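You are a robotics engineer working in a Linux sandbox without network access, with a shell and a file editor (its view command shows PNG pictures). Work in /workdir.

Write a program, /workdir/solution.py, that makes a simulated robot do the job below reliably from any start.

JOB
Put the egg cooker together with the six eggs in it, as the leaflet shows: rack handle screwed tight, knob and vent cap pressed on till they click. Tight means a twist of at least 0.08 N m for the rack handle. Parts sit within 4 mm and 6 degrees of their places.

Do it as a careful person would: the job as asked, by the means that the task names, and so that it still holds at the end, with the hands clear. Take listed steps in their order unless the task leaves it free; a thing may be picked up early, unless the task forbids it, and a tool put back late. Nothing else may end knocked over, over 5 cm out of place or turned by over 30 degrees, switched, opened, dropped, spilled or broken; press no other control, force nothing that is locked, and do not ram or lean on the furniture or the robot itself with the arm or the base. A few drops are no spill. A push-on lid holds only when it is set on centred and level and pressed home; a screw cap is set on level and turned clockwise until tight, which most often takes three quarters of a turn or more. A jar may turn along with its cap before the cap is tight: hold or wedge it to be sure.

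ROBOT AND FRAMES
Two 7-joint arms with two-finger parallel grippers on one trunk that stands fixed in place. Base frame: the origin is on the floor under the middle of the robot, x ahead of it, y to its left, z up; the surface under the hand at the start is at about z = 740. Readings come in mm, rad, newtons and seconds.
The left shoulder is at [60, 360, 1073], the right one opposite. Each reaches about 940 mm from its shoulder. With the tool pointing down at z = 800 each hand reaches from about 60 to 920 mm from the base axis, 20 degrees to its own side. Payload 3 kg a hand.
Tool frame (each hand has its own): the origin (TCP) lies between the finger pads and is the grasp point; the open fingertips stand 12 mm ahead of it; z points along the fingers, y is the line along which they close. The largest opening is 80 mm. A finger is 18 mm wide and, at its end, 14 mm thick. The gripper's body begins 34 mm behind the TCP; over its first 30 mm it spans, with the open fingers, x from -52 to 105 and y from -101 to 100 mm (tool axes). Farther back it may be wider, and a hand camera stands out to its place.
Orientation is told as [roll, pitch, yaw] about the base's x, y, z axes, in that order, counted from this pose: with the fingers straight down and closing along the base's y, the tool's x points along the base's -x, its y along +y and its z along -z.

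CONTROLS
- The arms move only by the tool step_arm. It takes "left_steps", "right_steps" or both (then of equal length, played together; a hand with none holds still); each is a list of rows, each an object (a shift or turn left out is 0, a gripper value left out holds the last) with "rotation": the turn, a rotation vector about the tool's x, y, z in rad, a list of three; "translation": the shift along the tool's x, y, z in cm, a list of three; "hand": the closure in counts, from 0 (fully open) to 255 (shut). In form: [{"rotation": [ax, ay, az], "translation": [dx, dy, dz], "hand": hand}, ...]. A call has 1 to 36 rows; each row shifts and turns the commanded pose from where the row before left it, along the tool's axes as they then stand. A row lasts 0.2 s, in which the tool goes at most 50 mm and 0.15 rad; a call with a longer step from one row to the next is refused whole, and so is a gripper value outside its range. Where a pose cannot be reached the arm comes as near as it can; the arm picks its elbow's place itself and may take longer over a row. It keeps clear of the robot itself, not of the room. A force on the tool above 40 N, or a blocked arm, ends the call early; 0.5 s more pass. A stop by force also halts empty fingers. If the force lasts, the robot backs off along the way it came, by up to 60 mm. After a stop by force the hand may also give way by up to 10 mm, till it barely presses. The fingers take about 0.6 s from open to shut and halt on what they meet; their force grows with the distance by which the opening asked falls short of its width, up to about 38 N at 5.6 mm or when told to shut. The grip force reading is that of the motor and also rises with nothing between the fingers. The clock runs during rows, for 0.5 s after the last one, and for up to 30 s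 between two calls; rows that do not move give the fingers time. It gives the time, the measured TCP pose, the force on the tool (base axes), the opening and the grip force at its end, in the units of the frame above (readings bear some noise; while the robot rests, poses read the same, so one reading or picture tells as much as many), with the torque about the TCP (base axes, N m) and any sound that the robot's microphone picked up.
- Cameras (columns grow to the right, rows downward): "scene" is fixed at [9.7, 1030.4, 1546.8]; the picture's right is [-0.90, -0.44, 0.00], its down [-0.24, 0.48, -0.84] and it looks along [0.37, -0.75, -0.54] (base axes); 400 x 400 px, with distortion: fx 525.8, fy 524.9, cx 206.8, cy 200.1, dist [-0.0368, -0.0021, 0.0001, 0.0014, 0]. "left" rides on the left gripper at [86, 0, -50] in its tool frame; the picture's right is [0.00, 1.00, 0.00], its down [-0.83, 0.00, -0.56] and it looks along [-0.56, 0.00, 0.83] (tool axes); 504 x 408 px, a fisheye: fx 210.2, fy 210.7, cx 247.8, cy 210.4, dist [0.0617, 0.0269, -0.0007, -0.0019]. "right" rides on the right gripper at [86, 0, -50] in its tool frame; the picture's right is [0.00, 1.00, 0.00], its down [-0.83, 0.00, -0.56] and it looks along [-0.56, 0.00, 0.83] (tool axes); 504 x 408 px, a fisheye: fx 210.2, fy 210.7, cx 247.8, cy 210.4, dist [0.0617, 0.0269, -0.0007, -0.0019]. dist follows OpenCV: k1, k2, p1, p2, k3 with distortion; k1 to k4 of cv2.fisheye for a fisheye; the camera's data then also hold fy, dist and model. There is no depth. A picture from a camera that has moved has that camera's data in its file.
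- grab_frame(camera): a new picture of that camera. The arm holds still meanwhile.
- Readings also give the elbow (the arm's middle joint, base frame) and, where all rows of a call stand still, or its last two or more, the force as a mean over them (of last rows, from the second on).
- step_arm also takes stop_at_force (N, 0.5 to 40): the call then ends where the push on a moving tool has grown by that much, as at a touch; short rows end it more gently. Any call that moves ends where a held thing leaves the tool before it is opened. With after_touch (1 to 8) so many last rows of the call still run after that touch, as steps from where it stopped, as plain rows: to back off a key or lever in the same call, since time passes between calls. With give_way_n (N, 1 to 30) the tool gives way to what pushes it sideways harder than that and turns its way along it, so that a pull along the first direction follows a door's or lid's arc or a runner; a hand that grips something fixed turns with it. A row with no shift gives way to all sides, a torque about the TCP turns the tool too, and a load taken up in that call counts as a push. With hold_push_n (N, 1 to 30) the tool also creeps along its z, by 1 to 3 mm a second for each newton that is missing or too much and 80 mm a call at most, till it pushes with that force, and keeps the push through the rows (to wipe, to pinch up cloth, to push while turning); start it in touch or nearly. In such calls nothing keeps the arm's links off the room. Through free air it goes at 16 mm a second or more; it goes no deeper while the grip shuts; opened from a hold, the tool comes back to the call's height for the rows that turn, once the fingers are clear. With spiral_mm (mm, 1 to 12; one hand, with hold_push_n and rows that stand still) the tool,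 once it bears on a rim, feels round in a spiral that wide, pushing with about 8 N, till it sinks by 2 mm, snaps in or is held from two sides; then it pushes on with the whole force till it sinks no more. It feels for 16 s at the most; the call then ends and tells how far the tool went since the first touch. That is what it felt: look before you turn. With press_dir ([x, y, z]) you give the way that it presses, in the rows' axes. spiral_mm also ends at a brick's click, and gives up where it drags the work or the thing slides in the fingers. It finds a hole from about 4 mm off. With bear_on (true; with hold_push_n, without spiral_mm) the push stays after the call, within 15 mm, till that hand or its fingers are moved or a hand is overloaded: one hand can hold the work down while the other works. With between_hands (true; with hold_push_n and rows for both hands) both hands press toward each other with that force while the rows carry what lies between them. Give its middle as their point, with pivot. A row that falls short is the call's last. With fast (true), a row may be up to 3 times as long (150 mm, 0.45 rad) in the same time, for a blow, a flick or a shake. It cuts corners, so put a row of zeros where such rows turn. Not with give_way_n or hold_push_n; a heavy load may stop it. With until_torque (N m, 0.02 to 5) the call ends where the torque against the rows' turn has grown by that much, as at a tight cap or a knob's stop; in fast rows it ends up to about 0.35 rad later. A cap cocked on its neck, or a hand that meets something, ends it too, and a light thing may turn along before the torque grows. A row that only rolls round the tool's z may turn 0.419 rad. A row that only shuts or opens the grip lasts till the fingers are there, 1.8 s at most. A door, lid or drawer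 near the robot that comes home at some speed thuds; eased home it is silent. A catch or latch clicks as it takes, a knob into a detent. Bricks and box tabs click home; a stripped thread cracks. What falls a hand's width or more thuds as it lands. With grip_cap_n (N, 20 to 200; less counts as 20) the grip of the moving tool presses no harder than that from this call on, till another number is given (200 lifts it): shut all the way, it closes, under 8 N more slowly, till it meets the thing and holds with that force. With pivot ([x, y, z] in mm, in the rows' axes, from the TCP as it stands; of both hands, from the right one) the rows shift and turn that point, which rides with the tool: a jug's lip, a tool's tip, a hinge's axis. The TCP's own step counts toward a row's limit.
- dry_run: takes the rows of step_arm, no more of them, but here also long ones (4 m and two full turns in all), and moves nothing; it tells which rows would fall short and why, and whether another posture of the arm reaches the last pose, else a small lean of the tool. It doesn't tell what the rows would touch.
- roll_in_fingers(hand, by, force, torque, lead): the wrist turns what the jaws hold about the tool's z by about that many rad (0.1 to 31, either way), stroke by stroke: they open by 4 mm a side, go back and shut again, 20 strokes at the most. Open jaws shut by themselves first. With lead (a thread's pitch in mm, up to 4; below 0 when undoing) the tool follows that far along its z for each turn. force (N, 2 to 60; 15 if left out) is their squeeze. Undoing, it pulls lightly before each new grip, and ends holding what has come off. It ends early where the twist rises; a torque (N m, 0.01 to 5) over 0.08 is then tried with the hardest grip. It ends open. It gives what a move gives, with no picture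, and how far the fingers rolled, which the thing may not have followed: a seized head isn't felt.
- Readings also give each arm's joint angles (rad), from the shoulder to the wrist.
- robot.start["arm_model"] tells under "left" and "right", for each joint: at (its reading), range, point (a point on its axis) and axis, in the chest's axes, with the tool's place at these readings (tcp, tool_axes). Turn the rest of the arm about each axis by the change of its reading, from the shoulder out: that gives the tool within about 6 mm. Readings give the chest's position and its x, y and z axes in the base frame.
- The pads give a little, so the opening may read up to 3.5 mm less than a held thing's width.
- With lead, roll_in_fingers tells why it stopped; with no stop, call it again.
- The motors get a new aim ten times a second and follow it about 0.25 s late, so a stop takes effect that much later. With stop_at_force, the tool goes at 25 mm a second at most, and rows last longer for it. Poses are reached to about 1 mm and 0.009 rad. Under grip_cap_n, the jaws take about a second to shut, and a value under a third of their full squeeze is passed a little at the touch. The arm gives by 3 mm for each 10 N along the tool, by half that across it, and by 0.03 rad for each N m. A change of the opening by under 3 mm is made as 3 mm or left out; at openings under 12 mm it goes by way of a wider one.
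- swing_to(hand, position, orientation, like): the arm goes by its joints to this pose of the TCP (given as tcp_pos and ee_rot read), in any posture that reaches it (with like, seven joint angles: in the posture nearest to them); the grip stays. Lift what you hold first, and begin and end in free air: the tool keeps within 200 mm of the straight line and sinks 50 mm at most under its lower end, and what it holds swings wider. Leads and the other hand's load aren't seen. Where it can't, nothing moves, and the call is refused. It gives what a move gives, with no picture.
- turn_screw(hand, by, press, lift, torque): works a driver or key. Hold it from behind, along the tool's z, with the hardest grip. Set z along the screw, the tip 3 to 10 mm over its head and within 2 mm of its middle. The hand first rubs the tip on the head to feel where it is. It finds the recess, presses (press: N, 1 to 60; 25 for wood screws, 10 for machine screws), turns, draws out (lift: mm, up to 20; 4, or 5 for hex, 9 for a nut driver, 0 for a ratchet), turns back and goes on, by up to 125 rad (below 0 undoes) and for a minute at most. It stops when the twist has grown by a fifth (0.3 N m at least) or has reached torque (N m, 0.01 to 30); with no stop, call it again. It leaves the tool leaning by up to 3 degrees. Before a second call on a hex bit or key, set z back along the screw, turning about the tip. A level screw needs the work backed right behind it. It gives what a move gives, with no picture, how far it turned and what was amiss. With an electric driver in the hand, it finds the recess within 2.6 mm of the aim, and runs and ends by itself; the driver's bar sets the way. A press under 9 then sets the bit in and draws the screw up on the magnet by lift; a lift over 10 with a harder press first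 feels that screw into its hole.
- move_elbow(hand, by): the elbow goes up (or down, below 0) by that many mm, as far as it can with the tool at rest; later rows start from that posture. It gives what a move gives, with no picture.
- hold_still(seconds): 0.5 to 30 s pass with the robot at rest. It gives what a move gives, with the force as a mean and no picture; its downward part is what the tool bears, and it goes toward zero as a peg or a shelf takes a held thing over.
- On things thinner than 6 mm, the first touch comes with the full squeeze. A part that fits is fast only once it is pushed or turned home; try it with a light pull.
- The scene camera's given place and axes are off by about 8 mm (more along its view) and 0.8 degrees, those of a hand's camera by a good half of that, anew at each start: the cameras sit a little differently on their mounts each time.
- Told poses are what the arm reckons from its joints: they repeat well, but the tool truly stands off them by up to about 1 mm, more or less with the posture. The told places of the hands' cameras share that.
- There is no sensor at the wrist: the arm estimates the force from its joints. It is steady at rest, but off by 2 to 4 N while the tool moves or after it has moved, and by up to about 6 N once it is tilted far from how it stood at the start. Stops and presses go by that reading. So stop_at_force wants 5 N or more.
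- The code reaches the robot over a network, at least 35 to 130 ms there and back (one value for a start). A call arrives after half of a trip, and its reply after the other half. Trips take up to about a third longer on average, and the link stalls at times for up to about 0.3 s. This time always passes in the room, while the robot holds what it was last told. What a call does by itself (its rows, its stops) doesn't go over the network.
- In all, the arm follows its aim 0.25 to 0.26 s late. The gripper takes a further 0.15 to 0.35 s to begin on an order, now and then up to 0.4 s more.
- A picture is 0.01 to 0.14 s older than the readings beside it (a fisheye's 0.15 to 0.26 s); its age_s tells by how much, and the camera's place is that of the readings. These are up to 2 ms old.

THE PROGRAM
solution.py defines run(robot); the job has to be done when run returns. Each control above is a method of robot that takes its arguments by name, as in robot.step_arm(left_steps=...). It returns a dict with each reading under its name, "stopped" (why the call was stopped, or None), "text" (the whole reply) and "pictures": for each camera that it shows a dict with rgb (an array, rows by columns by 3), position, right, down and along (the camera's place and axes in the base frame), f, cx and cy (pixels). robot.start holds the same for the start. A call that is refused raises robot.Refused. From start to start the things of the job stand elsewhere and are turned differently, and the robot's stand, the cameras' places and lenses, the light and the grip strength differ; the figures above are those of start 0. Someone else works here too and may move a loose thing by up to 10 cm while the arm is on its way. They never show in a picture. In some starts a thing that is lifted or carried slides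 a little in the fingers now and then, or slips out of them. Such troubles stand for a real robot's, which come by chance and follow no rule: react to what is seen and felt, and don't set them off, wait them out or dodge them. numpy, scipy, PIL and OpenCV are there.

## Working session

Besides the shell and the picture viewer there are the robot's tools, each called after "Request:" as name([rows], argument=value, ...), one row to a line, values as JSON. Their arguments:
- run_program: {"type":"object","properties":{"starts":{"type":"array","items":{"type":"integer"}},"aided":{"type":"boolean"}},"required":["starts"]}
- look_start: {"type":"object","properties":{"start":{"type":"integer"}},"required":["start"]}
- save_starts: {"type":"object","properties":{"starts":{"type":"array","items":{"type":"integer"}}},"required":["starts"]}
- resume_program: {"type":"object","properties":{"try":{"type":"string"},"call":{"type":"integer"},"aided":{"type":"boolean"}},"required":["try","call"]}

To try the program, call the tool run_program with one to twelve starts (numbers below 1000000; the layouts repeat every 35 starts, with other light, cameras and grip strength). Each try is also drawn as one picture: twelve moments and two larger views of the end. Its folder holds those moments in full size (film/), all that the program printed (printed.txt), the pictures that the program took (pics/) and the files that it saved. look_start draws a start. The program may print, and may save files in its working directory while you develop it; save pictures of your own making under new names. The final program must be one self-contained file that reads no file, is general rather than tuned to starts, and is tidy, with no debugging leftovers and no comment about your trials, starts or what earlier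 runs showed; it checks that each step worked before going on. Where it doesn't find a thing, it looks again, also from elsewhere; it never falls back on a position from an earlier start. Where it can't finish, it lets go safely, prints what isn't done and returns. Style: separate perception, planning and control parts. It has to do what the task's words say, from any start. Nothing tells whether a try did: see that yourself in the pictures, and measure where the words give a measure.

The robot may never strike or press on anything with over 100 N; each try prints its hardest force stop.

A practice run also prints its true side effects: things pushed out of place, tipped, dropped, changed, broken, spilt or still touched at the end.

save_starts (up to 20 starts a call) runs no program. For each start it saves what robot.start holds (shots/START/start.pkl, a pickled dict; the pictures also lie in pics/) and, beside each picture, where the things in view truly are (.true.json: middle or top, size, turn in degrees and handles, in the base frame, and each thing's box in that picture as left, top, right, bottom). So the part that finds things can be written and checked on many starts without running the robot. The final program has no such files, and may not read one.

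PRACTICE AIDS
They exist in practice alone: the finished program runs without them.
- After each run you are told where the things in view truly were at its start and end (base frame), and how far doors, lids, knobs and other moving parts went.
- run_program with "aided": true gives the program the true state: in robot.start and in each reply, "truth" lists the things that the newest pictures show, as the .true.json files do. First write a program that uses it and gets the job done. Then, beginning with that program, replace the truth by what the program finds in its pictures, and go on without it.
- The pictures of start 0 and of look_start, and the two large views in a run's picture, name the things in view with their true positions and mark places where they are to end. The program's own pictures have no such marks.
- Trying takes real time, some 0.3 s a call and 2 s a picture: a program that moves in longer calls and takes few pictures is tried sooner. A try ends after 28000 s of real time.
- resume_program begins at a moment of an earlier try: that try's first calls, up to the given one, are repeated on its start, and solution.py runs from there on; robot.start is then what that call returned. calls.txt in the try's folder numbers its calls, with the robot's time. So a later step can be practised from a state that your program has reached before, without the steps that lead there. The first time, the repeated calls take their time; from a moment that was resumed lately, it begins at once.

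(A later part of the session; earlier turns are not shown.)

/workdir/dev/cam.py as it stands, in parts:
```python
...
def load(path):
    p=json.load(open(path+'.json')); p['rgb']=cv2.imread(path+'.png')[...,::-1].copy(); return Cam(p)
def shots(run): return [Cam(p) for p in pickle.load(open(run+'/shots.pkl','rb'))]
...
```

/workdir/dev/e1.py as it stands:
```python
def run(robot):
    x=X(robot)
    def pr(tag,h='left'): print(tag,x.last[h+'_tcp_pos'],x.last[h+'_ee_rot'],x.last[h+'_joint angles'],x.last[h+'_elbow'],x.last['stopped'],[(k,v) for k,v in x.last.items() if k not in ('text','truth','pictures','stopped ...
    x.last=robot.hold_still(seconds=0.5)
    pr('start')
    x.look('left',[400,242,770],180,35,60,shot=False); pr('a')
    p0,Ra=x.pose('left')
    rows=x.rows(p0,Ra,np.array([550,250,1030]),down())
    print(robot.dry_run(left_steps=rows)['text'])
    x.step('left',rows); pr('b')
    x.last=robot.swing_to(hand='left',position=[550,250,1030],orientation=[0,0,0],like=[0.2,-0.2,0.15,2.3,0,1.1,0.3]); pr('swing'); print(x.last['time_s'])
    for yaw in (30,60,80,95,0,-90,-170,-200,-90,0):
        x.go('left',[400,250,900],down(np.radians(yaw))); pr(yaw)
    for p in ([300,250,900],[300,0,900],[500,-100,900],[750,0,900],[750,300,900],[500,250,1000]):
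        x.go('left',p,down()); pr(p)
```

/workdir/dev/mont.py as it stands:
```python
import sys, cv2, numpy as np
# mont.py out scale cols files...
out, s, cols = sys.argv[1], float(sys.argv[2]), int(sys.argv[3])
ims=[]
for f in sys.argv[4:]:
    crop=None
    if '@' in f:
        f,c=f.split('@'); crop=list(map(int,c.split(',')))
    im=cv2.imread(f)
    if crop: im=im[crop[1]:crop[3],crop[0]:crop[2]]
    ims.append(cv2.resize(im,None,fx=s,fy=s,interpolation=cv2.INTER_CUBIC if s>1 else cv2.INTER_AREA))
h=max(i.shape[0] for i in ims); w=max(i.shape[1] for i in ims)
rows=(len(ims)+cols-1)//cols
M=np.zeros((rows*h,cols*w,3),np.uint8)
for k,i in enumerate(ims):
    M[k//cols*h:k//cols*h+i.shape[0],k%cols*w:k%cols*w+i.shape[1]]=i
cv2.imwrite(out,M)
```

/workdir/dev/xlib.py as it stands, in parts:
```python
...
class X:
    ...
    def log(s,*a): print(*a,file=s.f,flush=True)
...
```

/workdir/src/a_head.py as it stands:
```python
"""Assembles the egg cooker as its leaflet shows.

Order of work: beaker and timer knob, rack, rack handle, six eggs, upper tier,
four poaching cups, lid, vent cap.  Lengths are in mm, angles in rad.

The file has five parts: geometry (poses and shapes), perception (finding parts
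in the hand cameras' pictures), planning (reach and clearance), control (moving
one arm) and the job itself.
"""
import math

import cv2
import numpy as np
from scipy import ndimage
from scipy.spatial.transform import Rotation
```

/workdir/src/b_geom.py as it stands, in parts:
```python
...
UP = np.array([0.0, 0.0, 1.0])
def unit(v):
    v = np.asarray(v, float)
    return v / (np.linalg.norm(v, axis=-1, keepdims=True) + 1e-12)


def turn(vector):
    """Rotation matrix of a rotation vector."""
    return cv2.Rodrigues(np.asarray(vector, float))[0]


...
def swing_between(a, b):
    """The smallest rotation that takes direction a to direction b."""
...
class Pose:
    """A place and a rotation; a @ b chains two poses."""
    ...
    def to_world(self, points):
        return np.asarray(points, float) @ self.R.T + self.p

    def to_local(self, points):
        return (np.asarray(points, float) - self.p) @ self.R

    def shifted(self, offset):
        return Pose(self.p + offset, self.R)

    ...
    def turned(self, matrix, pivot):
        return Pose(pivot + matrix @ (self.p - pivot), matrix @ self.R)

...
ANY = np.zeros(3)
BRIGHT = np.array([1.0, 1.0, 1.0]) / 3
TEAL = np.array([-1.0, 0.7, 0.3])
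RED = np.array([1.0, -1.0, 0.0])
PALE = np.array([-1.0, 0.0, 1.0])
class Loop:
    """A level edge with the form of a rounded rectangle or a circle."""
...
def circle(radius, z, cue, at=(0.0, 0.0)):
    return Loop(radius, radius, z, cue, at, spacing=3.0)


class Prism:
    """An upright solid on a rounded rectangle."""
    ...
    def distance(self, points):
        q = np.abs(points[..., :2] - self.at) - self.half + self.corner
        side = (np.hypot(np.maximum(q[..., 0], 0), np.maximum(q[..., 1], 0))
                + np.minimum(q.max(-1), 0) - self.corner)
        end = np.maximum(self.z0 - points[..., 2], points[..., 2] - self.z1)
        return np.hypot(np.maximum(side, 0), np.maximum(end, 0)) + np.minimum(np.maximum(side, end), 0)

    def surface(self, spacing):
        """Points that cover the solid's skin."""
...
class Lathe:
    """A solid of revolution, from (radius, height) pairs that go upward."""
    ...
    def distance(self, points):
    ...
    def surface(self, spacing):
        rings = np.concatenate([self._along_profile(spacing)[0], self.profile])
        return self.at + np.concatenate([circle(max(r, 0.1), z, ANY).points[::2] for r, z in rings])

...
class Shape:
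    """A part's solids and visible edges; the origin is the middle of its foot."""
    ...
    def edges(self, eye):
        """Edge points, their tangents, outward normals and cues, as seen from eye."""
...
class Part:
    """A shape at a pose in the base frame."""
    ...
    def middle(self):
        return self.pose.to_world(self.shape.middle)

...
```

View /workdir/v/a.png

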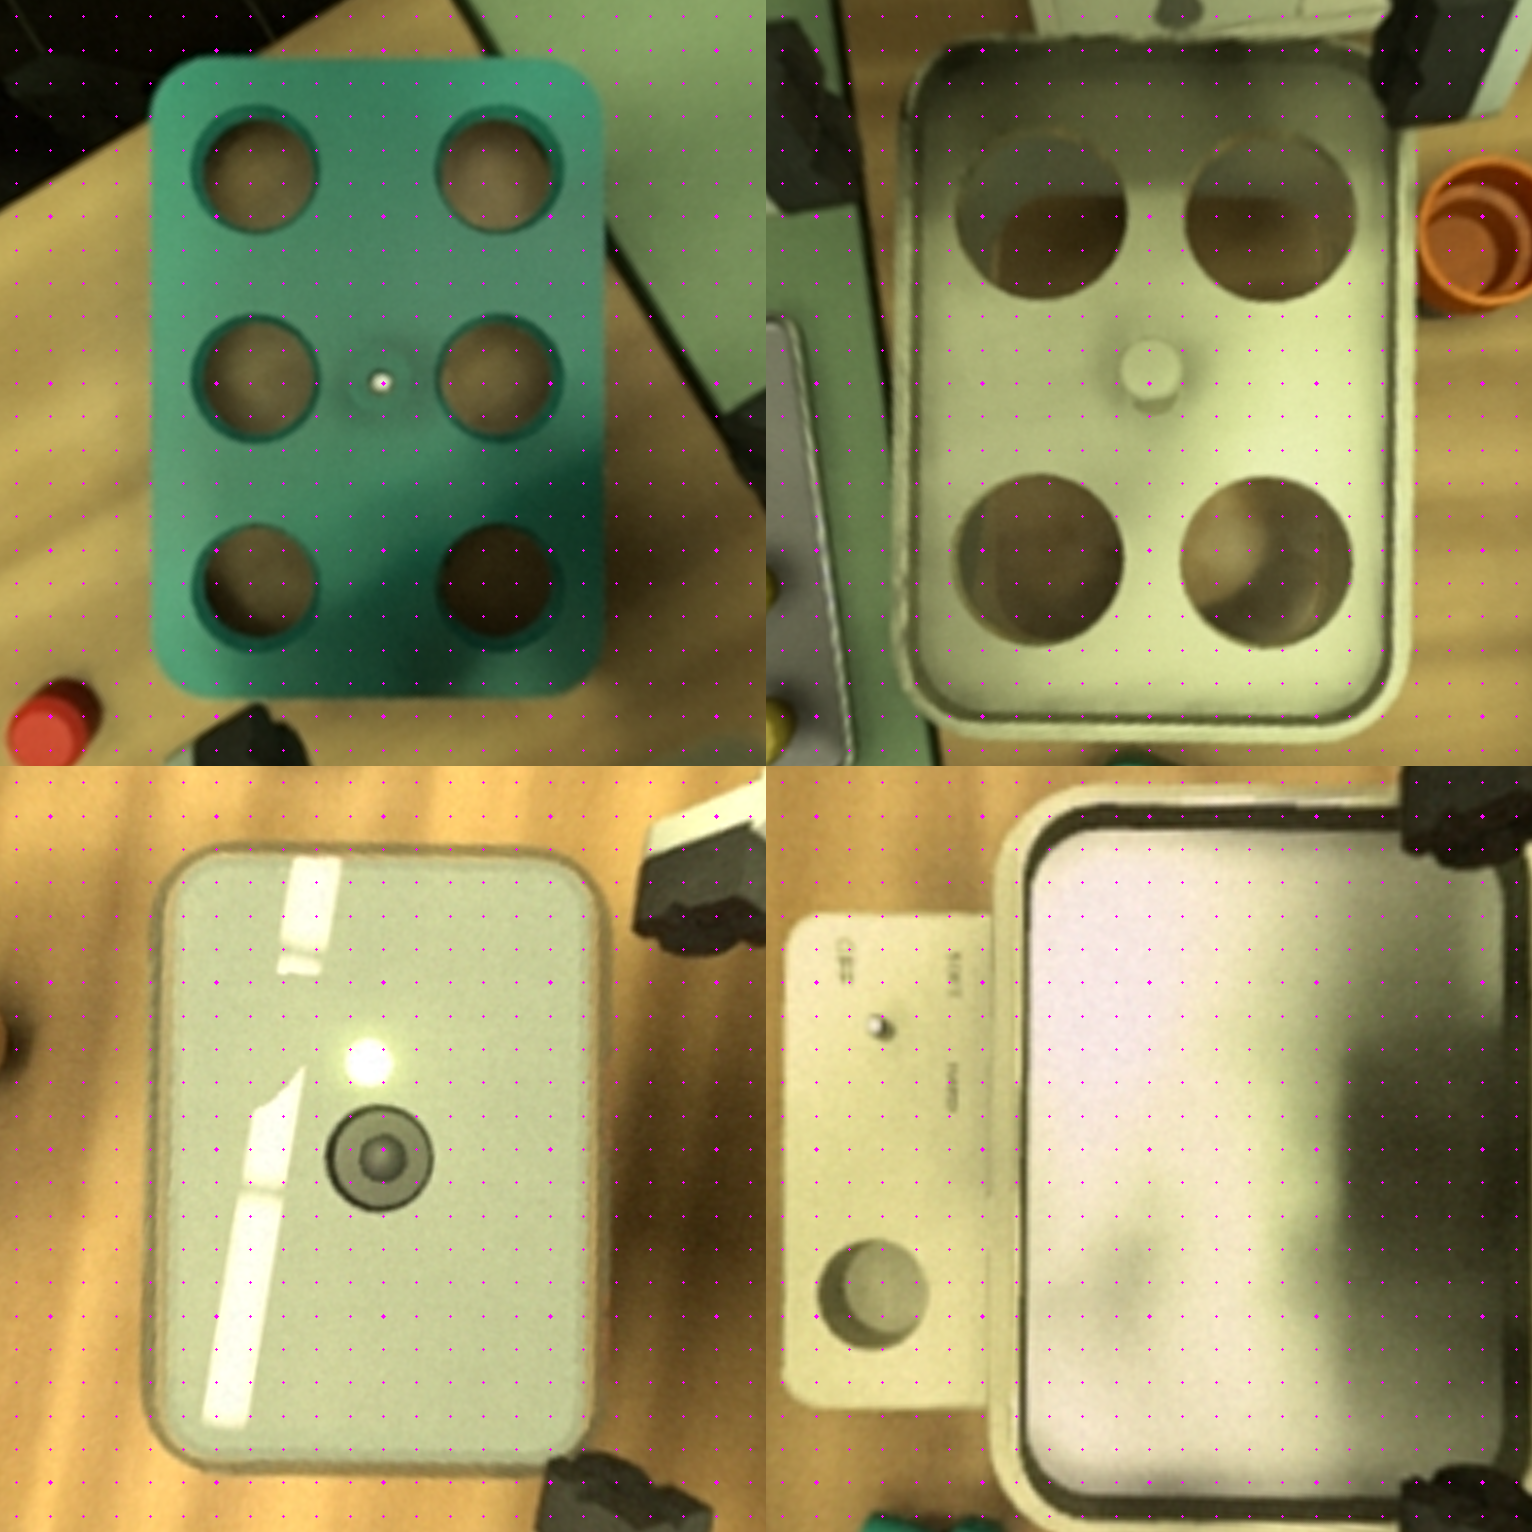

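```bash
cd /workdir; cat > src/d_see.py <<'E'

# =============================================================================
# Perception
# =============================================================================

class Mount:
    """How a hand's camera truly sits, as a correction in the hand's axes."""

    def __init__(self):
        self.offset = np.zeros(3)
        self.tilt = np.zeros(3)


class View:
    """One picture of a hand's fisheye camera, with the hand's pose and opening."""

    def __init__(self, picture, hand, opening, mount):
        self.hand, self.opening, self.mount = hand, opening, mount
        self.image = cv2.GaussianBlur(picture["rgb"].astype(np.float32), (0, 0), 0.7)
        u, _, vt = np.linalg.svd(np.array([picture["right"], picture["down"], picture["along"]], float).T)
        self.told = Pose(picture["position"], u @ vt)
        self.focal = np.array([picture["f"], picture.get("fy", picture["f"])])
        self.centre = np.array([picture["cx"], picture["cy"]])
        self.lens = np.array(picture["dist"], float)
        self.nudge = np.zeros(6)  # what this posture adds to the mount's error
        self.clear = self._clear_pixels()

    @property
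    def camera(self):
        tilt = turn(self.hand.R @ self.mount.tilt + self.nudge[3:])
        return Pose(self.told.p + self.hand.R @ self.mount.offset + self.nudge[:3], tilt @ self.told.R)

    def project(self, points):
        q = self.camera.to_local(points)
        r = np.hypot(q[..., 0], q[..., 1]) + 1e-9
        angle = np.minimum(np.arctan2(r, q[..., 2]), 1.5)
        a2, k = angle * angle, self.lens
        bent = angle * (1 + a2 * (k[0] + a2 * (k[1] + a2 * (k[2] + a2 * k[3]))))
        return q[..., :2] * (bent / r)[..., None] * self.focal + self.centre

    def _clear_pixels(self):
        """Pixels inside the lens's circle that the hand itself doesn't cover."""
        rows, columns = np.indices(self.image.shape[:2])
        clear = (np.hypot(columns - self.centre[0], rows - self.centre[1]) < 1.18 * self.focal[0]).astype(np.uint8)
        for solid in finger_solids(self.opening) + [PALM]:
            pixels = self.project(self.hand.to_world(solid.surface(8.0)))
            if solid is PALM:
                clear[int(pixels[:, 1].min()):] = 0
            else:
                cv2.fillConvexPoly(clear, cv2.convexHull(np.round(pixels).astype(np.int32)), 0)
        return cv2.erode(clear, np.ones((7, 7), np.uint8), borderValue=0).astype(np.float32)

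    def sample(self, pixels, image=None):
        image = self.image if image is None else image
        flat = np.asarray(pixels, np.float32).reshape(-1, 2)
        padded = np.zeros((-(-max(len(flat), 1) // 1024) * 1024, 2), np.float32)
        padded[:len(flat)] = flat
        values = cv2.remap(image, padded.reshape(-1, 1024, 2), None, cv2.INTER_LINEAR)
        return values.reshape(len(padded), -1)[:len(flat)].reshape(np.shape(pixels)[:-1] + image.shape[2:])

    def sees(self, points, parts=()):
        """Which points are in the picture and hidden neither by the hand nor by the parts."""
        seen = self.sample(self.project(points), self.clear) > 0.99
        eye = self.camera.p
        for part in parts:
            rays = unit(eye - points)
            along = np.einsum("ij,ij->i", part.middle - points, rays)
            miss = np.linalg.norm(points + np.maximum(along, 0)[:, None] * rays - part.middle, axis=1)
            index = np.flatnonzero(seen & (miss < part.shape.reach))
            gone = np.maximum(2.0, along[index] - part.shape.reach)
            end = np.minimum(along[index] + part.shape.reach, np.linalg.norm(eye - points[index], axis=1))
            while len(index):
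                gap = part.shape.distance(part.pose.to_local(points[index] + gone[:, None] * rays[index]))
                seen[index[gap < -0.6]] = False
                gone = gone + np.maximum(gap, 2.0)
                going = (gap >= -0.6) & (gone < end)
                index, gone, end = index[going], gone[going], end[going]
        return seen


class EdgeMatch:
    """A part's edges in one view, each paired with the picture's nearest fitting edge."""

    def __init__(self, view, part, others, span):
        self.view, self.part = view, part
        pose = part.pose
        local, tangents, normals, cues = part.shape.edges(pose.to_local(view.camera.p))
        self.index = np.flatnonzero(view.sees(pose.to_world(local), [part, *others])) if len(local) else []
        self.local, self.count = local[self.index], len(self.index)
        if not self.count:
            return
        points = pose.to_world(self.local)
        pixels = view.project(points)
        slopes = np.stack([view.project(points + 0.1 * e) - pixels for e in np.eye(3)], -1) / 0.1
        along = np.einsum("nij,nj->ni", slopes, tangents[self.index] @ pose.R.T)
        outward = np.einsum("nij,nj->ni", slopes, normals[self.index] @ pose.R.T)
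        self.across = unit(along)[:, ::-1] * (1, -1)
        self.across *= np.where(np.sum(self.across * outward, 1) < 0, -1, 1)[:, None]
        self.slope = np.einsum("ni,nij->nj", self.across, slopes)
        offset, self.strength = self._search(pixels, unit(along), cues[self.index], span)
        self.found = pixels + offset[:, None] * self.across
        # Points closer together than the picture can resolve count for less.
        self.share = np.clip(np.linalg.norm(along, axis=1) * 3.5 / 4, 0.15, 1)

    def _search(self, pixels, along, cues, span):
        offsets = np.arange(-math.ceil(2 * span) - 3, math.ceil(2 * span) + 4) / 2
        line = pixels[:, None] + offsets[:, None] * self.across[:, None]
        colours = sum(self.view.sample(line + k * along[:, None]) for k in (-1.0, 0.0, 1.0)) / 3
        inner, outer = colours[:, :-4], colours[:, 4:]
        step = np.linalg.norm(inner - outer, axis=2)
        ratio = np.log((inner + 12) / (outer + 12))
        cued = np.where(cues.any(1)[:, None], np.einsum("nsc,nc->ns", ratio, cues), np.linalg.norm(ratio, axis=2))
        peak = (step[:, 1:-1] >= step[:, :-2]) & (step[:, 1:-1] >= step[:, 2:])
        strength = np.where(peak, np.clip(cued[:, 1:-1], 0, None), 0)
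        best = np.argmax(np.sqrt(strength) * np.exp(-0.5 * (offsets[3:-3] / span) ** 2), axis=1)
        rows = np.arange(len(best))
        before, at, after = (step[rows, best + k] for k in range(3))
        fine = np.clip(0.25 * (before - after) / np.minimum(before - 2 * at + after, -1e-6), -0.25, 0.25)
        strength = strength[rows, best]
        strength[self.view.sample(line[rows, best + 3], self.view.clear) < 0.99] = 0
        return offsets[3:-3][best] + fine, strength

    def misses(self):
        """How far each found edge lies from the part's edge, in pixels."""
        return np.sum((self.found - self.view.project(self.part.pose.to_world(self.local))) * self.across, 1)

    def weights(self, tolerance):
        trust = np.clip((self.strength - 0.03) / 0.12, 0, 1)
        return self.share * trust / (1 + (self.misses() / tolerance) ** 2) ** 2

    def motion_slopes(self, pivot):
        """Change of the edges' pixel places with a shift of the part and a turn about pivot."""
        return np.hstack([self.slope, np.cross(self.part.pose.to_world(self.local) - pivot, self.slope)])
E
cat > dev/shapes_dev.py <<'E'
PALM = Prism((19, 101), 6, -60, -34)
def finger_solids(opening):
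    half = opening / 2
    return [Prism(size, 1, z0, z1, (0, side * (half + out)))
            for side in (-1, 1)
            for size, out, z0, z1 in (((9, 7), 7, -8, 12), ((9.5, 7), 12, -19, -8), ((10.5, 10), 16, -34, -19))]
D=dict(
 b_lipx=67,b_lipy=94,b_lipr=20,b_plx=67,b_ply=94,b_plr=20,b_plz=44,b_pz=28,b_px=-141,b_py=72,b_pr=10,b_wx=-111,b_wy=-42,b_wr=16,b_sx=-110,b_sy=35,b_sz=38,b_sr=3,b_shz=50,b_shr=28,
 r_z=14,r_c=18,r_hx=35,r_hy=60,r_hr=18.5,r_ir=16,r_iz=10,r_x=65,r_y=92,r_pz=39,r_pr=8,
 t_z=86,t_hx=33,t_hy=50,t_hr=24.5,t_lx=68,t_ly=95,t_lr=20,t_lz=94,t_pr=8,t_pz=118,t_sz=88,t_sr=26,
 l_x=64,l_y=90,l_r=20,l_z=44,l_fr=16,l_fz=48,l_kr=12,l_kz=70,l_sr=5.5,l_sz=77,l_fr2=12.5,
 c_r=28.5,c_z=32,c_ir=26,c_sz=12,c_lr=22.5,
 k_r0=14.5,k_r1=13,k_z=18, v_r=11.5,v_z1=11.5,v_r1=9.5,v_z=14,
 w_r0=13,w_r1=16,w_ir=14.5,w_z=66,
 e_r=21.5,e_k=0.08,e_h=56,
 h_r0=8,h_r1=7,h_z=28,h_r=14,h_top=44,h_ch=1.5)
def build(D):
    d=type('d',(),D); S={}
    S['base']=Shape('base',[Prism((77,104),28,0,d.b_plz),Prism((40,d.b_py),10,0,d.b_pz,(d.b_px+40,0)),
        Prism((2,80),1,0,56,(-69,0)),Prism((2,80),1,0,56,(69,0)),Prism((55,2),1,0,56,(0,-96)),Prism((55,2),1,0,56,(0,96)),
        Lathe([(d.b_sr,d.b_pz),(d.b_sr,d.b_sz)],-BRIGHT,(d.b_sx,d.b_sy))],
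        [Loop((d.b_lipx,d.b_lipy),d.b_lipr,56,-BRIGHT),
         Loop((d.b_plx,d.b_ply),d.b_plr,d.b_plz,BRIGHT),
         Loop((77,104),d.b_shr,d.b_shz,BRIGHT+0.5*PALE,keep=lambda p:(p[:,0]>-60)),
         Loop((40,d.b_py),d.b_pr,d.b_pz,BRIGHT+0.5*PALE,(d.b_px+40,0),keep=lambda p:p[:,0]<-84),
         circle(d.b_wr,d.b_pz,-BRIGHT,(d.b_wx,d.b_wy))],2*math.pi)
    H=[(sx*d.r_hx,sy*d.r_hy) for sx in(-1,1) for sy in(-1,0,1)]
    S['rack']=Shape('rack',[Prism((65,92),18,0,d.r_iz),Lathe([(d.r_pr,d.r_z),(d.r_pr,d.r_pz)],-BRIGHT),Lathe([(3,39),(3,51)],-TEAL)],
        [Loop((d.r_x,d.r_y),d.r_c,d.r_z,TEAL+BRIGHT)]+[circle(d.r_hr,d.r_z,-BRIGHT,h) for h in H]+[circle(d.r_ir,d.r_iz,-TEAL,h) for h in H],math.pi)
    H=[(sx*d.t_hx,sy*d.t_hy) for sx in(-1,1) for sy in(-1,1)]
    S['tier']=Shape('tier',[Prism((75,102),26,0,d.t_z),Lathe([(d.t_pr,d.t_z),(d.t_pr,d.t_pz)],-BRIGHT)],
        [circle(d.t_hr,d.t_z,-BRIGHT,h) for h in H]+[Loop((d.t_lx,d.t_ly),d.t_lr,d.t_lz,-BRIGHT),Loop((75,102),d.t_sr,d.t_sz,BRIGHT)],math.pi)
    S['lid']=Shape('lid',[Prism((d.l_x,d.l_y),20,0,d.l_z),Lathe([(d.l_fr,d.l_z),(d.l_fr2,d.l_fz),(d.l_kr,d.l_fz+.5),(d.l_kr,d.l_kz),(d.l_sr,d.l_kz),(d.l_sr,d.l_sz)],-BRIGHT)],
        [Loop((d.l_x,d.l_y),d.l_r,d.l_z,BRIGHT)],math.pi)
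    S['cup']=Shape('cup',[Lathe([(d.c_lr,0),(d.c_lr,d.c_sz),(d.c_r,d.c_sz),(d.c_r,d.c_z)],RED)],[circle(d.c_ir,d.c_z,-BRIGHT)])
    S['knob']=Shape('knob',[Lathe([(d.k_r0,0),(d.k_r1,d.k_z)],-BRIGHT)])
    S['cap']=Shape('cap',[Lathe([(d.v_r,0),(d.v_r,d.v_z1),(d.v_r1,d.v_z)],RED)])
    S['beaker']=Shape('beaker',[Lathe([(d.w_r0,0),(d.w_r1,d.w_z)],ANY)],[circle(d.w_ir,d.w_z,-BRIGHT),circle(d.w_r1,d.w_z,BRIGHT)])
    t=np.linspace(0.15,math.pi-0.15,17); u=-np.cos(t)
    S['egg']=Shape('egg',[Lathe(list(zip(d.e_r*np.sin(t)*(1-d.e_k*u),d.e_h/2*(1+u))),ANY)])
    S['handle']=Shape('handle',[Lathe([(d.h_r0,0),(d.h_r1,d.h_z),(d.h_r,d.h_z),(d.h_r,d.h_top-d.h_ch),(d.h_r-d.h_ch,d.h_top)],TEAL)])
    return S
E
cat > dev/dims.py <<'E'
import sys,pickle,time; sys.path.insert(0,'dev')
for f in ('src/a_head.py','src/b_geom.py','dev/shapes_dev.py','src/d_see.py'): exec(open(f).read())
np.set_printoptions(precision=2,suppress=True,linewidth=160)
R0=np.diag([-1.,1,-1]); M={'left':Mount(),'right':Mount()}
A=pickle.load(open('runs/004_start0/shots.pkl','rb'))[8:]; B=pickle.load(open('runs/005_start0/shots.pkl','rb'))
sh=A+B[2:25]+[B[33]]
V=[View(p,Pose(p['tcp'],Rotation.from_euler('xyz',p['ee']).as_matrix()@R0),80,M[p['cam']]) for p in sh]
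for v,p in zip(V,sh): v.cam=p['cam']
S=build(D); r=np.radians
def F(n,x,y,z=740,yaw=0): return Part(S[n],Pose.flat(x,y,z,r(yaw)))
P=[F('base',479.5,-60),F('rack',400,242,740,58),F('tier',647,210,740,82),F('lid',675,-305,740,9),F('cup',699,73),F('cup',611,-12),F('cup',619,-133),F('cup',731,-86),F('knob',726,-15),F('cap',439,102),F('beaker',441,-202),
 F('egg',523,-288),F('egg',325,-234),F('egg',510,-363),F('egg',440,-270,744),F('egg',440,-394,744),F('egg',368,-394,744)]
ax=np.array([np.cos(r(5))*np.sin(r(78.5)),np.sin(r(5))*np.sin(r(78.5)),np.cos(r(78.5))]); Rh=swing_between(UP,ax)
P.append(Part(S['handle'],Pose(np.array([379,-185,752])-22*ax,Rh)))
P0=[p.middle.copy() for p in P]
keys=list(D); D0=dict(D); pre={'base':'b','rack':'r','tier':'t','lid':'l','cup':'c','knob':'k','cap':'v','beaker':'w','egg':'e','handle':'h'}
fixed={'r_x','r_y','t_pz','l_sz','c_z','k_z','v_z','w_z','h_top'}
nv,npart=len(V),len(P); N=12+6*nv+6*npart+len(keys)
for it,(span,usedim) in enumerate([(8,0),(8,0),(6,0),(5,0),(4,1),(4,1),(3,1),(3,1),(2.5,1),(2,1),(2,1),(2,1)]):
    H=np.zeros((N,N)); g=np.zeros(N); tot=[]
    alt={}
    if usedim:
        for k in keys:
            if k in fixed: continue
            d=dict(D); d[k]+=1e-4; alt[k]=build(d)
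    for i,v in enumerate(V):
        for j,p in enumerate(P):
            if np.linalg.norm(p.middle-v.told.p)>420: continue
            m=EdgeMatch(v,p,[q for q in P if q is not p],span)
            if m.count<5: continue
            J=np.zeros((m.count,N)); Jc=-m.motion_slopes(v.camera.p); c=6*(v.cam=='right')
            J[:,c:c+3]=Jc[:,:3]@v.hand.R; J[:,c+3:c+6]=Jc[:,3:]@v.hand.R
            J[:,12+6*i:18+6*i]=Jc; o=12+6*nv+6*j; J[:,o:o+6]=m.motion_slopes(p.middle)
            eye=p.pose.to_local(v.camera.p); L=p.shape.edges(eye)[0]
            for n,k in enumerate(keys):
                if k in alt and k[0]==pre[p.shape.name]:
                    L2=alt[k][p.shape.name].edges(eye)[0]
                    if len(L2)==len(L):
                        dd=(L2-L)[m.index]/1e-4
                        if np.abs(dd).max()<100: J[:,12+6*nv+6*npart+n]=np.sum(m.slope*(dd@p.pose.R.T),1)
            for inner in range(1):
                w=m.weights(span/2)/0.5**2; e=m.misses()
            H+=J.T@(J*w[:,None]); g+=J.T@(w*e); tot.append((np.sum(w*e*e),w.sum()))
    sig=[];cur=[]
    for c in ('left','right'): sig+=[4]*3+[.01]*3; cur+=[*M[c].offset,*M[c].tilt]
    for v in V: sig+=[.5]*3+[.002]*3; cur+=list(v.nudge)
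    for p,p0 in zip(P,P0):
        ly=p.shape.name=='handle'
        sig+=[.4,.4,.4 if ly else 1e-3]+([.1]*3 if ly else [1e-5,1e-5,.1]); cur+=list(p.middle-p0)+[0]*3
    for k in keys: sig.append(0.2 if k=='e_k' else 3); cur.append(D[k]-D0[k])
    sig=np.array(sig); x=np.linalg.solve(H+np.diag(sig**-2.),g-np.array(cur)/sig**2)
    for c,o in (('left',0),('right',6)): M[c].offset+=x[o:o+3]; M[c].tilt+=x[o+3:o+6]
    for i,v in enumerate(V): v.nudge+=x[12+6*i:18+6*i]; v.clear=v._clear_pixels()
    for n,k in enumerate(keys): D[k]+=x[12+6*nv+6*npart+n]
    S=build(D)
    for j,p in enumerate(P):
        o=12+6*nv+6*j; p.pose=p.pose.turned(turn(x[o+3:o+6]),p.middle).shifted(x[o:o+3]); p.shape=S[p.shape.name]
    t=np.sum(tot,0); print(it,span,round((t[0]/t[1])**.5,3),int(t[1]),M['left'].offset,np.degrees(M['left'].tilt),M['right'].offset,np.degrees(M['right'].tilt),flush=True)
print({k:round(float(v),2) for k,v in D.items()})
print('nudge rms',np.std([v.nudge[:3] for v in V],0),np.degrees(np.std([v.nudge[3:] for v in V],0)))
print([(p.shape.name,(p.middle-p0).round(1).tolist(),round(np.degrees(p.pose.yaw),1)) for p,p0 in zip(P,P0)]); print(np.degrees(P[-1].pose.tilt))
pickle.dump((D,[(p.shape.name,p.pose.p,p.pose.R) for p in P],{c:(m.offset,m.tilt) for c,m in M.items()},[v.nudge for v in V]),open('dev/dims.pkl','wb'))
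for i,v in enumerate(V):
    im=cv2.resize(sh[i]['rgb'],None,fx=3,fy=3,interpolation=cv2.INTER_CUBIC)
    for p in P:
        m=EdgeMatch(v,p,[q for q in P if q is not p],2)
        if m.count:
            for uv,w in zip(v.project(p.pose.to_world(m.local)),m.weights(1)/m.share): cv2.circle(im,tuple(((uv+.5)*3*4-2).astype(int)),5,(0,0,255) if w>.3 else (255,0,255),-1,cv2.LINE_AA,2)
    cv2.imwrite('v/d%02d.png'%i,im[...,::-1])
E
time python3 dev/dims.py
```

```text
0 8 2.105 61443 [-1.72  0.86  2.38] [ 0.18 -0.22 -0.23] [-0.02  0.48  0.9 ] [-0.24 -0.2  -0.34]
1 8 1.529 81862 [-2.62  1.02  3.89] [ 0.23 -0.34 -0.42] [0.03 0.41 1.34] [-0.38 -0.3  -0.5 ]
2 6 1.104 82825 [-2.89  0.99  4.65] [ 0.25 -0.4  -0.49] [0.06 0.38 1.47] [-0.43 -0.33 -0.54]
3 5 0.946 80588 [-3.05  0.96  5.09] [ 0.28 -0.4  -0.52] [0.03 0.41 1.53] [-0.44 -0.32 -0.54]
4 4 0.808 75991 [-3.36  0.29  4.16] [ 0.08 -0.37 -0.43] [-0.32  0.46  1.62] [-0.46 -0.25 -0.67]
5 4 0.63 86707 [-3.39  0.18  3.48] [ 0.   -0.38 -0.39] [-0.34  0.36  1.53] [-0.49 -0.24 -0.72]
6 3 0.474 85118 [-3.41  0.2   3.26] [ 0.   -0.38 -0.36] [-0.32  0.33  1.55] [-0.49 -0.25 -0.74]
7 3 0.449 86985 [-3.41  0.23  3.21] [ 0.01 -0.39 -0.35] [-0.32  0.33  1.54] [-0.49 -0.24 -0.75]
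8 2.5 0.397 83523 [-3.43  0.2   3.23] [ 0.01 -0.38 -0.35] [-0.35  0.33  1.56] [-0.49 -0.23 -0.75]
9 2 0.345 78621 [-3.44  0.15  3.25] [ 0.01 -0.37 -0.35] [-0.37  0.34  1.6 ] [-0.49 -0.23 -0.75]
10 2 0.341 78796 [-3.45  0.13  3.27] [ 0.01 -0.37 -0.36] [-0.37  0.34  1.61] [-0.49 -0.23 -0.75]
11 2 0.339 78933 [-3.45  0.12  3.28] [ 0.01 -0.37 -0.36] [-0.38  0.35  1.62] [-0.49 -0.23 -0.75]
{'b_lipx': 66.98, 'b_lipy': 93.88, 'b_lipr': 20.15, 'b_plx': 67.02, 'b_ply': 94.05, 'b_plr': 20.31, 'b_plz': 40.66, 'b_pz': 27.96, 'b_px': -142.33, 'b_py': 74.47, 'b_pr': 12.45, 'b_wx': -114.41, 'b_wy': -40.2, 'b_wr': 16.56, 'b_sx': -111.32, 'b_sy': 38.09, 'b_sz': 38.87, 'b_sr': 2.78, 'b_shz': 47.63, 'b_shr': 31.28, 'r_z': 19.08, 'r_c': 18.0, 'r_hx': 35.0, 'r_hy': 60.07, 'r_hr': 18.63, 'r_ir': 16.02, 'r_iz': 14.94, 'r_x': 65.0, 'r_y': 92.0, 'r_pz': 41.21, 'r_pr': 7.69, 't_z': 88.54, 't_hx': 32.96, 't_hy': 49.96, 't_hr': 24.86, 't_lx': 66.57, 't_ly': 93.73, 't_lr': 20.3, 't_lz': 96.57, 't_pr': 7.68, 't_pz': 118.0, 't_sz': 88.07, 't_sr': 28.54, 'l_x': 61.51, 'l_y': 88.7, 'l_r': 14.53, 'l_z': 46.43, 'l_fr': 15.82, 'l_fz': 50.06, 'l_kr': 11.81, 'l_kz': 70.32, 'l_sr': 5.81, 'l_sz': 77.0, 'l_fr2': 12.86, 'c_r': 27.61, 'c_z': 32.0, 'c_ir': 25.69, 'c_sz': 13.22, 'c_lr': 19.19, 'k_r0': 14.54, 'k_r1': 13.0, 'k_z': 18.0, 'v_r': 11.74, 'v_z1': 11.88, 'v_r1': 9.83, 'v_z': 14.0, 'w_r0': 12.6, 'w_r1': 17.25, 'w_ir': 14.59, 'w_z': 66.0, 'e_r': 21.3, 'e_k': 0.05, 'e_h': 56.39, 'h_r0': 8.15, 'h_r1': 6.17, 'h_z': 30.86, 'h_r': 13.64, 'h_top': 44.0, 'h_ch': 2.09}
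nudge rms [0.57 0.66 0.44] [0.15 0.14 0.06]
[('base', [0.5, 0.4, 0.0], np.float64(-0.0)), ('rack', [-0.2, 0.4, -0.0], np.float64(58.4)), ('tier', [-0.1, 0.6, -0.0], np.float64(81.8)), ('lid', [0.2, -0.2, -0.0], np.float64(8.5)), ('cup', [0.2, 0.1, 0.0], np.float64(-1.0)), ('cup', [0.5, -0.2, 0.0], np.float64(0.8)), ('cup', [0.5, 0.1, -0.0], np.float64(-1.6)), ('cup', [0.7, -0.2, 0.0], np.float64(0.1)), ('knob', [0.1, 0.3, -0.0], np.float64(-0.0)), ('cap', [0.1, 0.3, 0.0], np.float64(-0.3)), ('beaker', [-0.2, -0.4, 0.0], np.float64(-0.9)), ('egg', [0.4, -0.6, 0.0], np.float64(-0.7)), ('egg', [-0.4, -0.6, 0.0], np.float64(-4.2)), ('egg', [0.4, -1.1, 0.0], np.float64(-0.5)), ('egg', [-0.0, -0.2, 0.0], np.float64(-0.2)), ('egg', [-0.0, -0.4, 0.0], np.float64(-0.3)), ('egg', [-0.1, -0.3, 0.0], np.float64(-0.2)), ('handle', [-0.0, -0.7, -0.3], np.float64(-11.9))]
77.3826896464674
real	0m53.384s
user	1m25.050s
sys	0m0.931s
```

```bash
cd /workdir; python3 dev/mont.py v/a.png 0.66 2 v/d20.png@250,150,1350,1000 v/d24.png@250,150,1350,1000 v/d29.png@250,150,1350,1000 v/d33.png@250,150,1350,1000 v/d05.png@250,150,1350,1000 v/d36.png@250,150,1350,1000;  python3 - <<'E'
import pickle,numpy as np
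np.set_printoptions(precision=2,suppress=True,linewidth=160)
n=np.array(pickle.load(open('/workdir/dev/dims.pkl','rb'))[3]); n[:,3:]=np.degrees(n[:,3:]); print(n[16:])
E
```

```text
[[ 0.5   0.62 -0.5  -0.1   0.07 -0.01]
 [-0.36  0.78 -0.17 -0.15  0.03  0.01]
 [-0.65 -0.13 -0.16  0.07 -0.01  0.04]
 [-0.99 -0.01  0.06 -0.   -0.1   0.  ]
 [-1.2  -0.53 -0.26  0.04 -0.19  0.12]
 [-0.89  0.59 -0.69 -0.13 -0.24 -0.05]
 [-0.37 -0.24 -0.39 -0.03 -0.04 -0.04]
 [-0.22 -0.53 -0.65 -0.01 -0.09  0.01]
 [-0.69 -0.01 -0.24 -0.07 -0.13  0.05]
 [-0.8  -1.19  0.03  0.12 -0.09  0.05]
 [-0.35 -0.39 -0.02  0.06 -0.    0.05]
 [ 0.61 -0.87 -0.51  0.03 -0.02 -0.09]
 [-0.59  0.    0.17 -0.09 -0.18  0.05]
 [-0.15 -0.79 -0.18  0.13 -0.14  0.  ]
 [-0.63 -0.6   0.04 -0.05 -0.21  0.02]
 [ 0.76  0.58 -0.44 -0.11  0.    0.03]
 [ 0.26  0.06 -0.56  0.12  0.02  0.02]
 [-0.38  0.05 -0.07 -0.04 -0.11  0.01]
 [ 0.19  0.19  0.62  0.06  0.1   0.02]
 [-0.52  1.54  0.12  0.06 -0.04  0.04]
 [ 0.17  1.33 -0.13  0.06 -0.01  0.  ]
 [ 0.88  0.53 -0.13 -0.02 -0.08  0.01]
 [ 0.86  0.4  -0.41  0.   -0.06  0.02]
 [ 0.    0.    0.    0.    0.    0.  ]]
```

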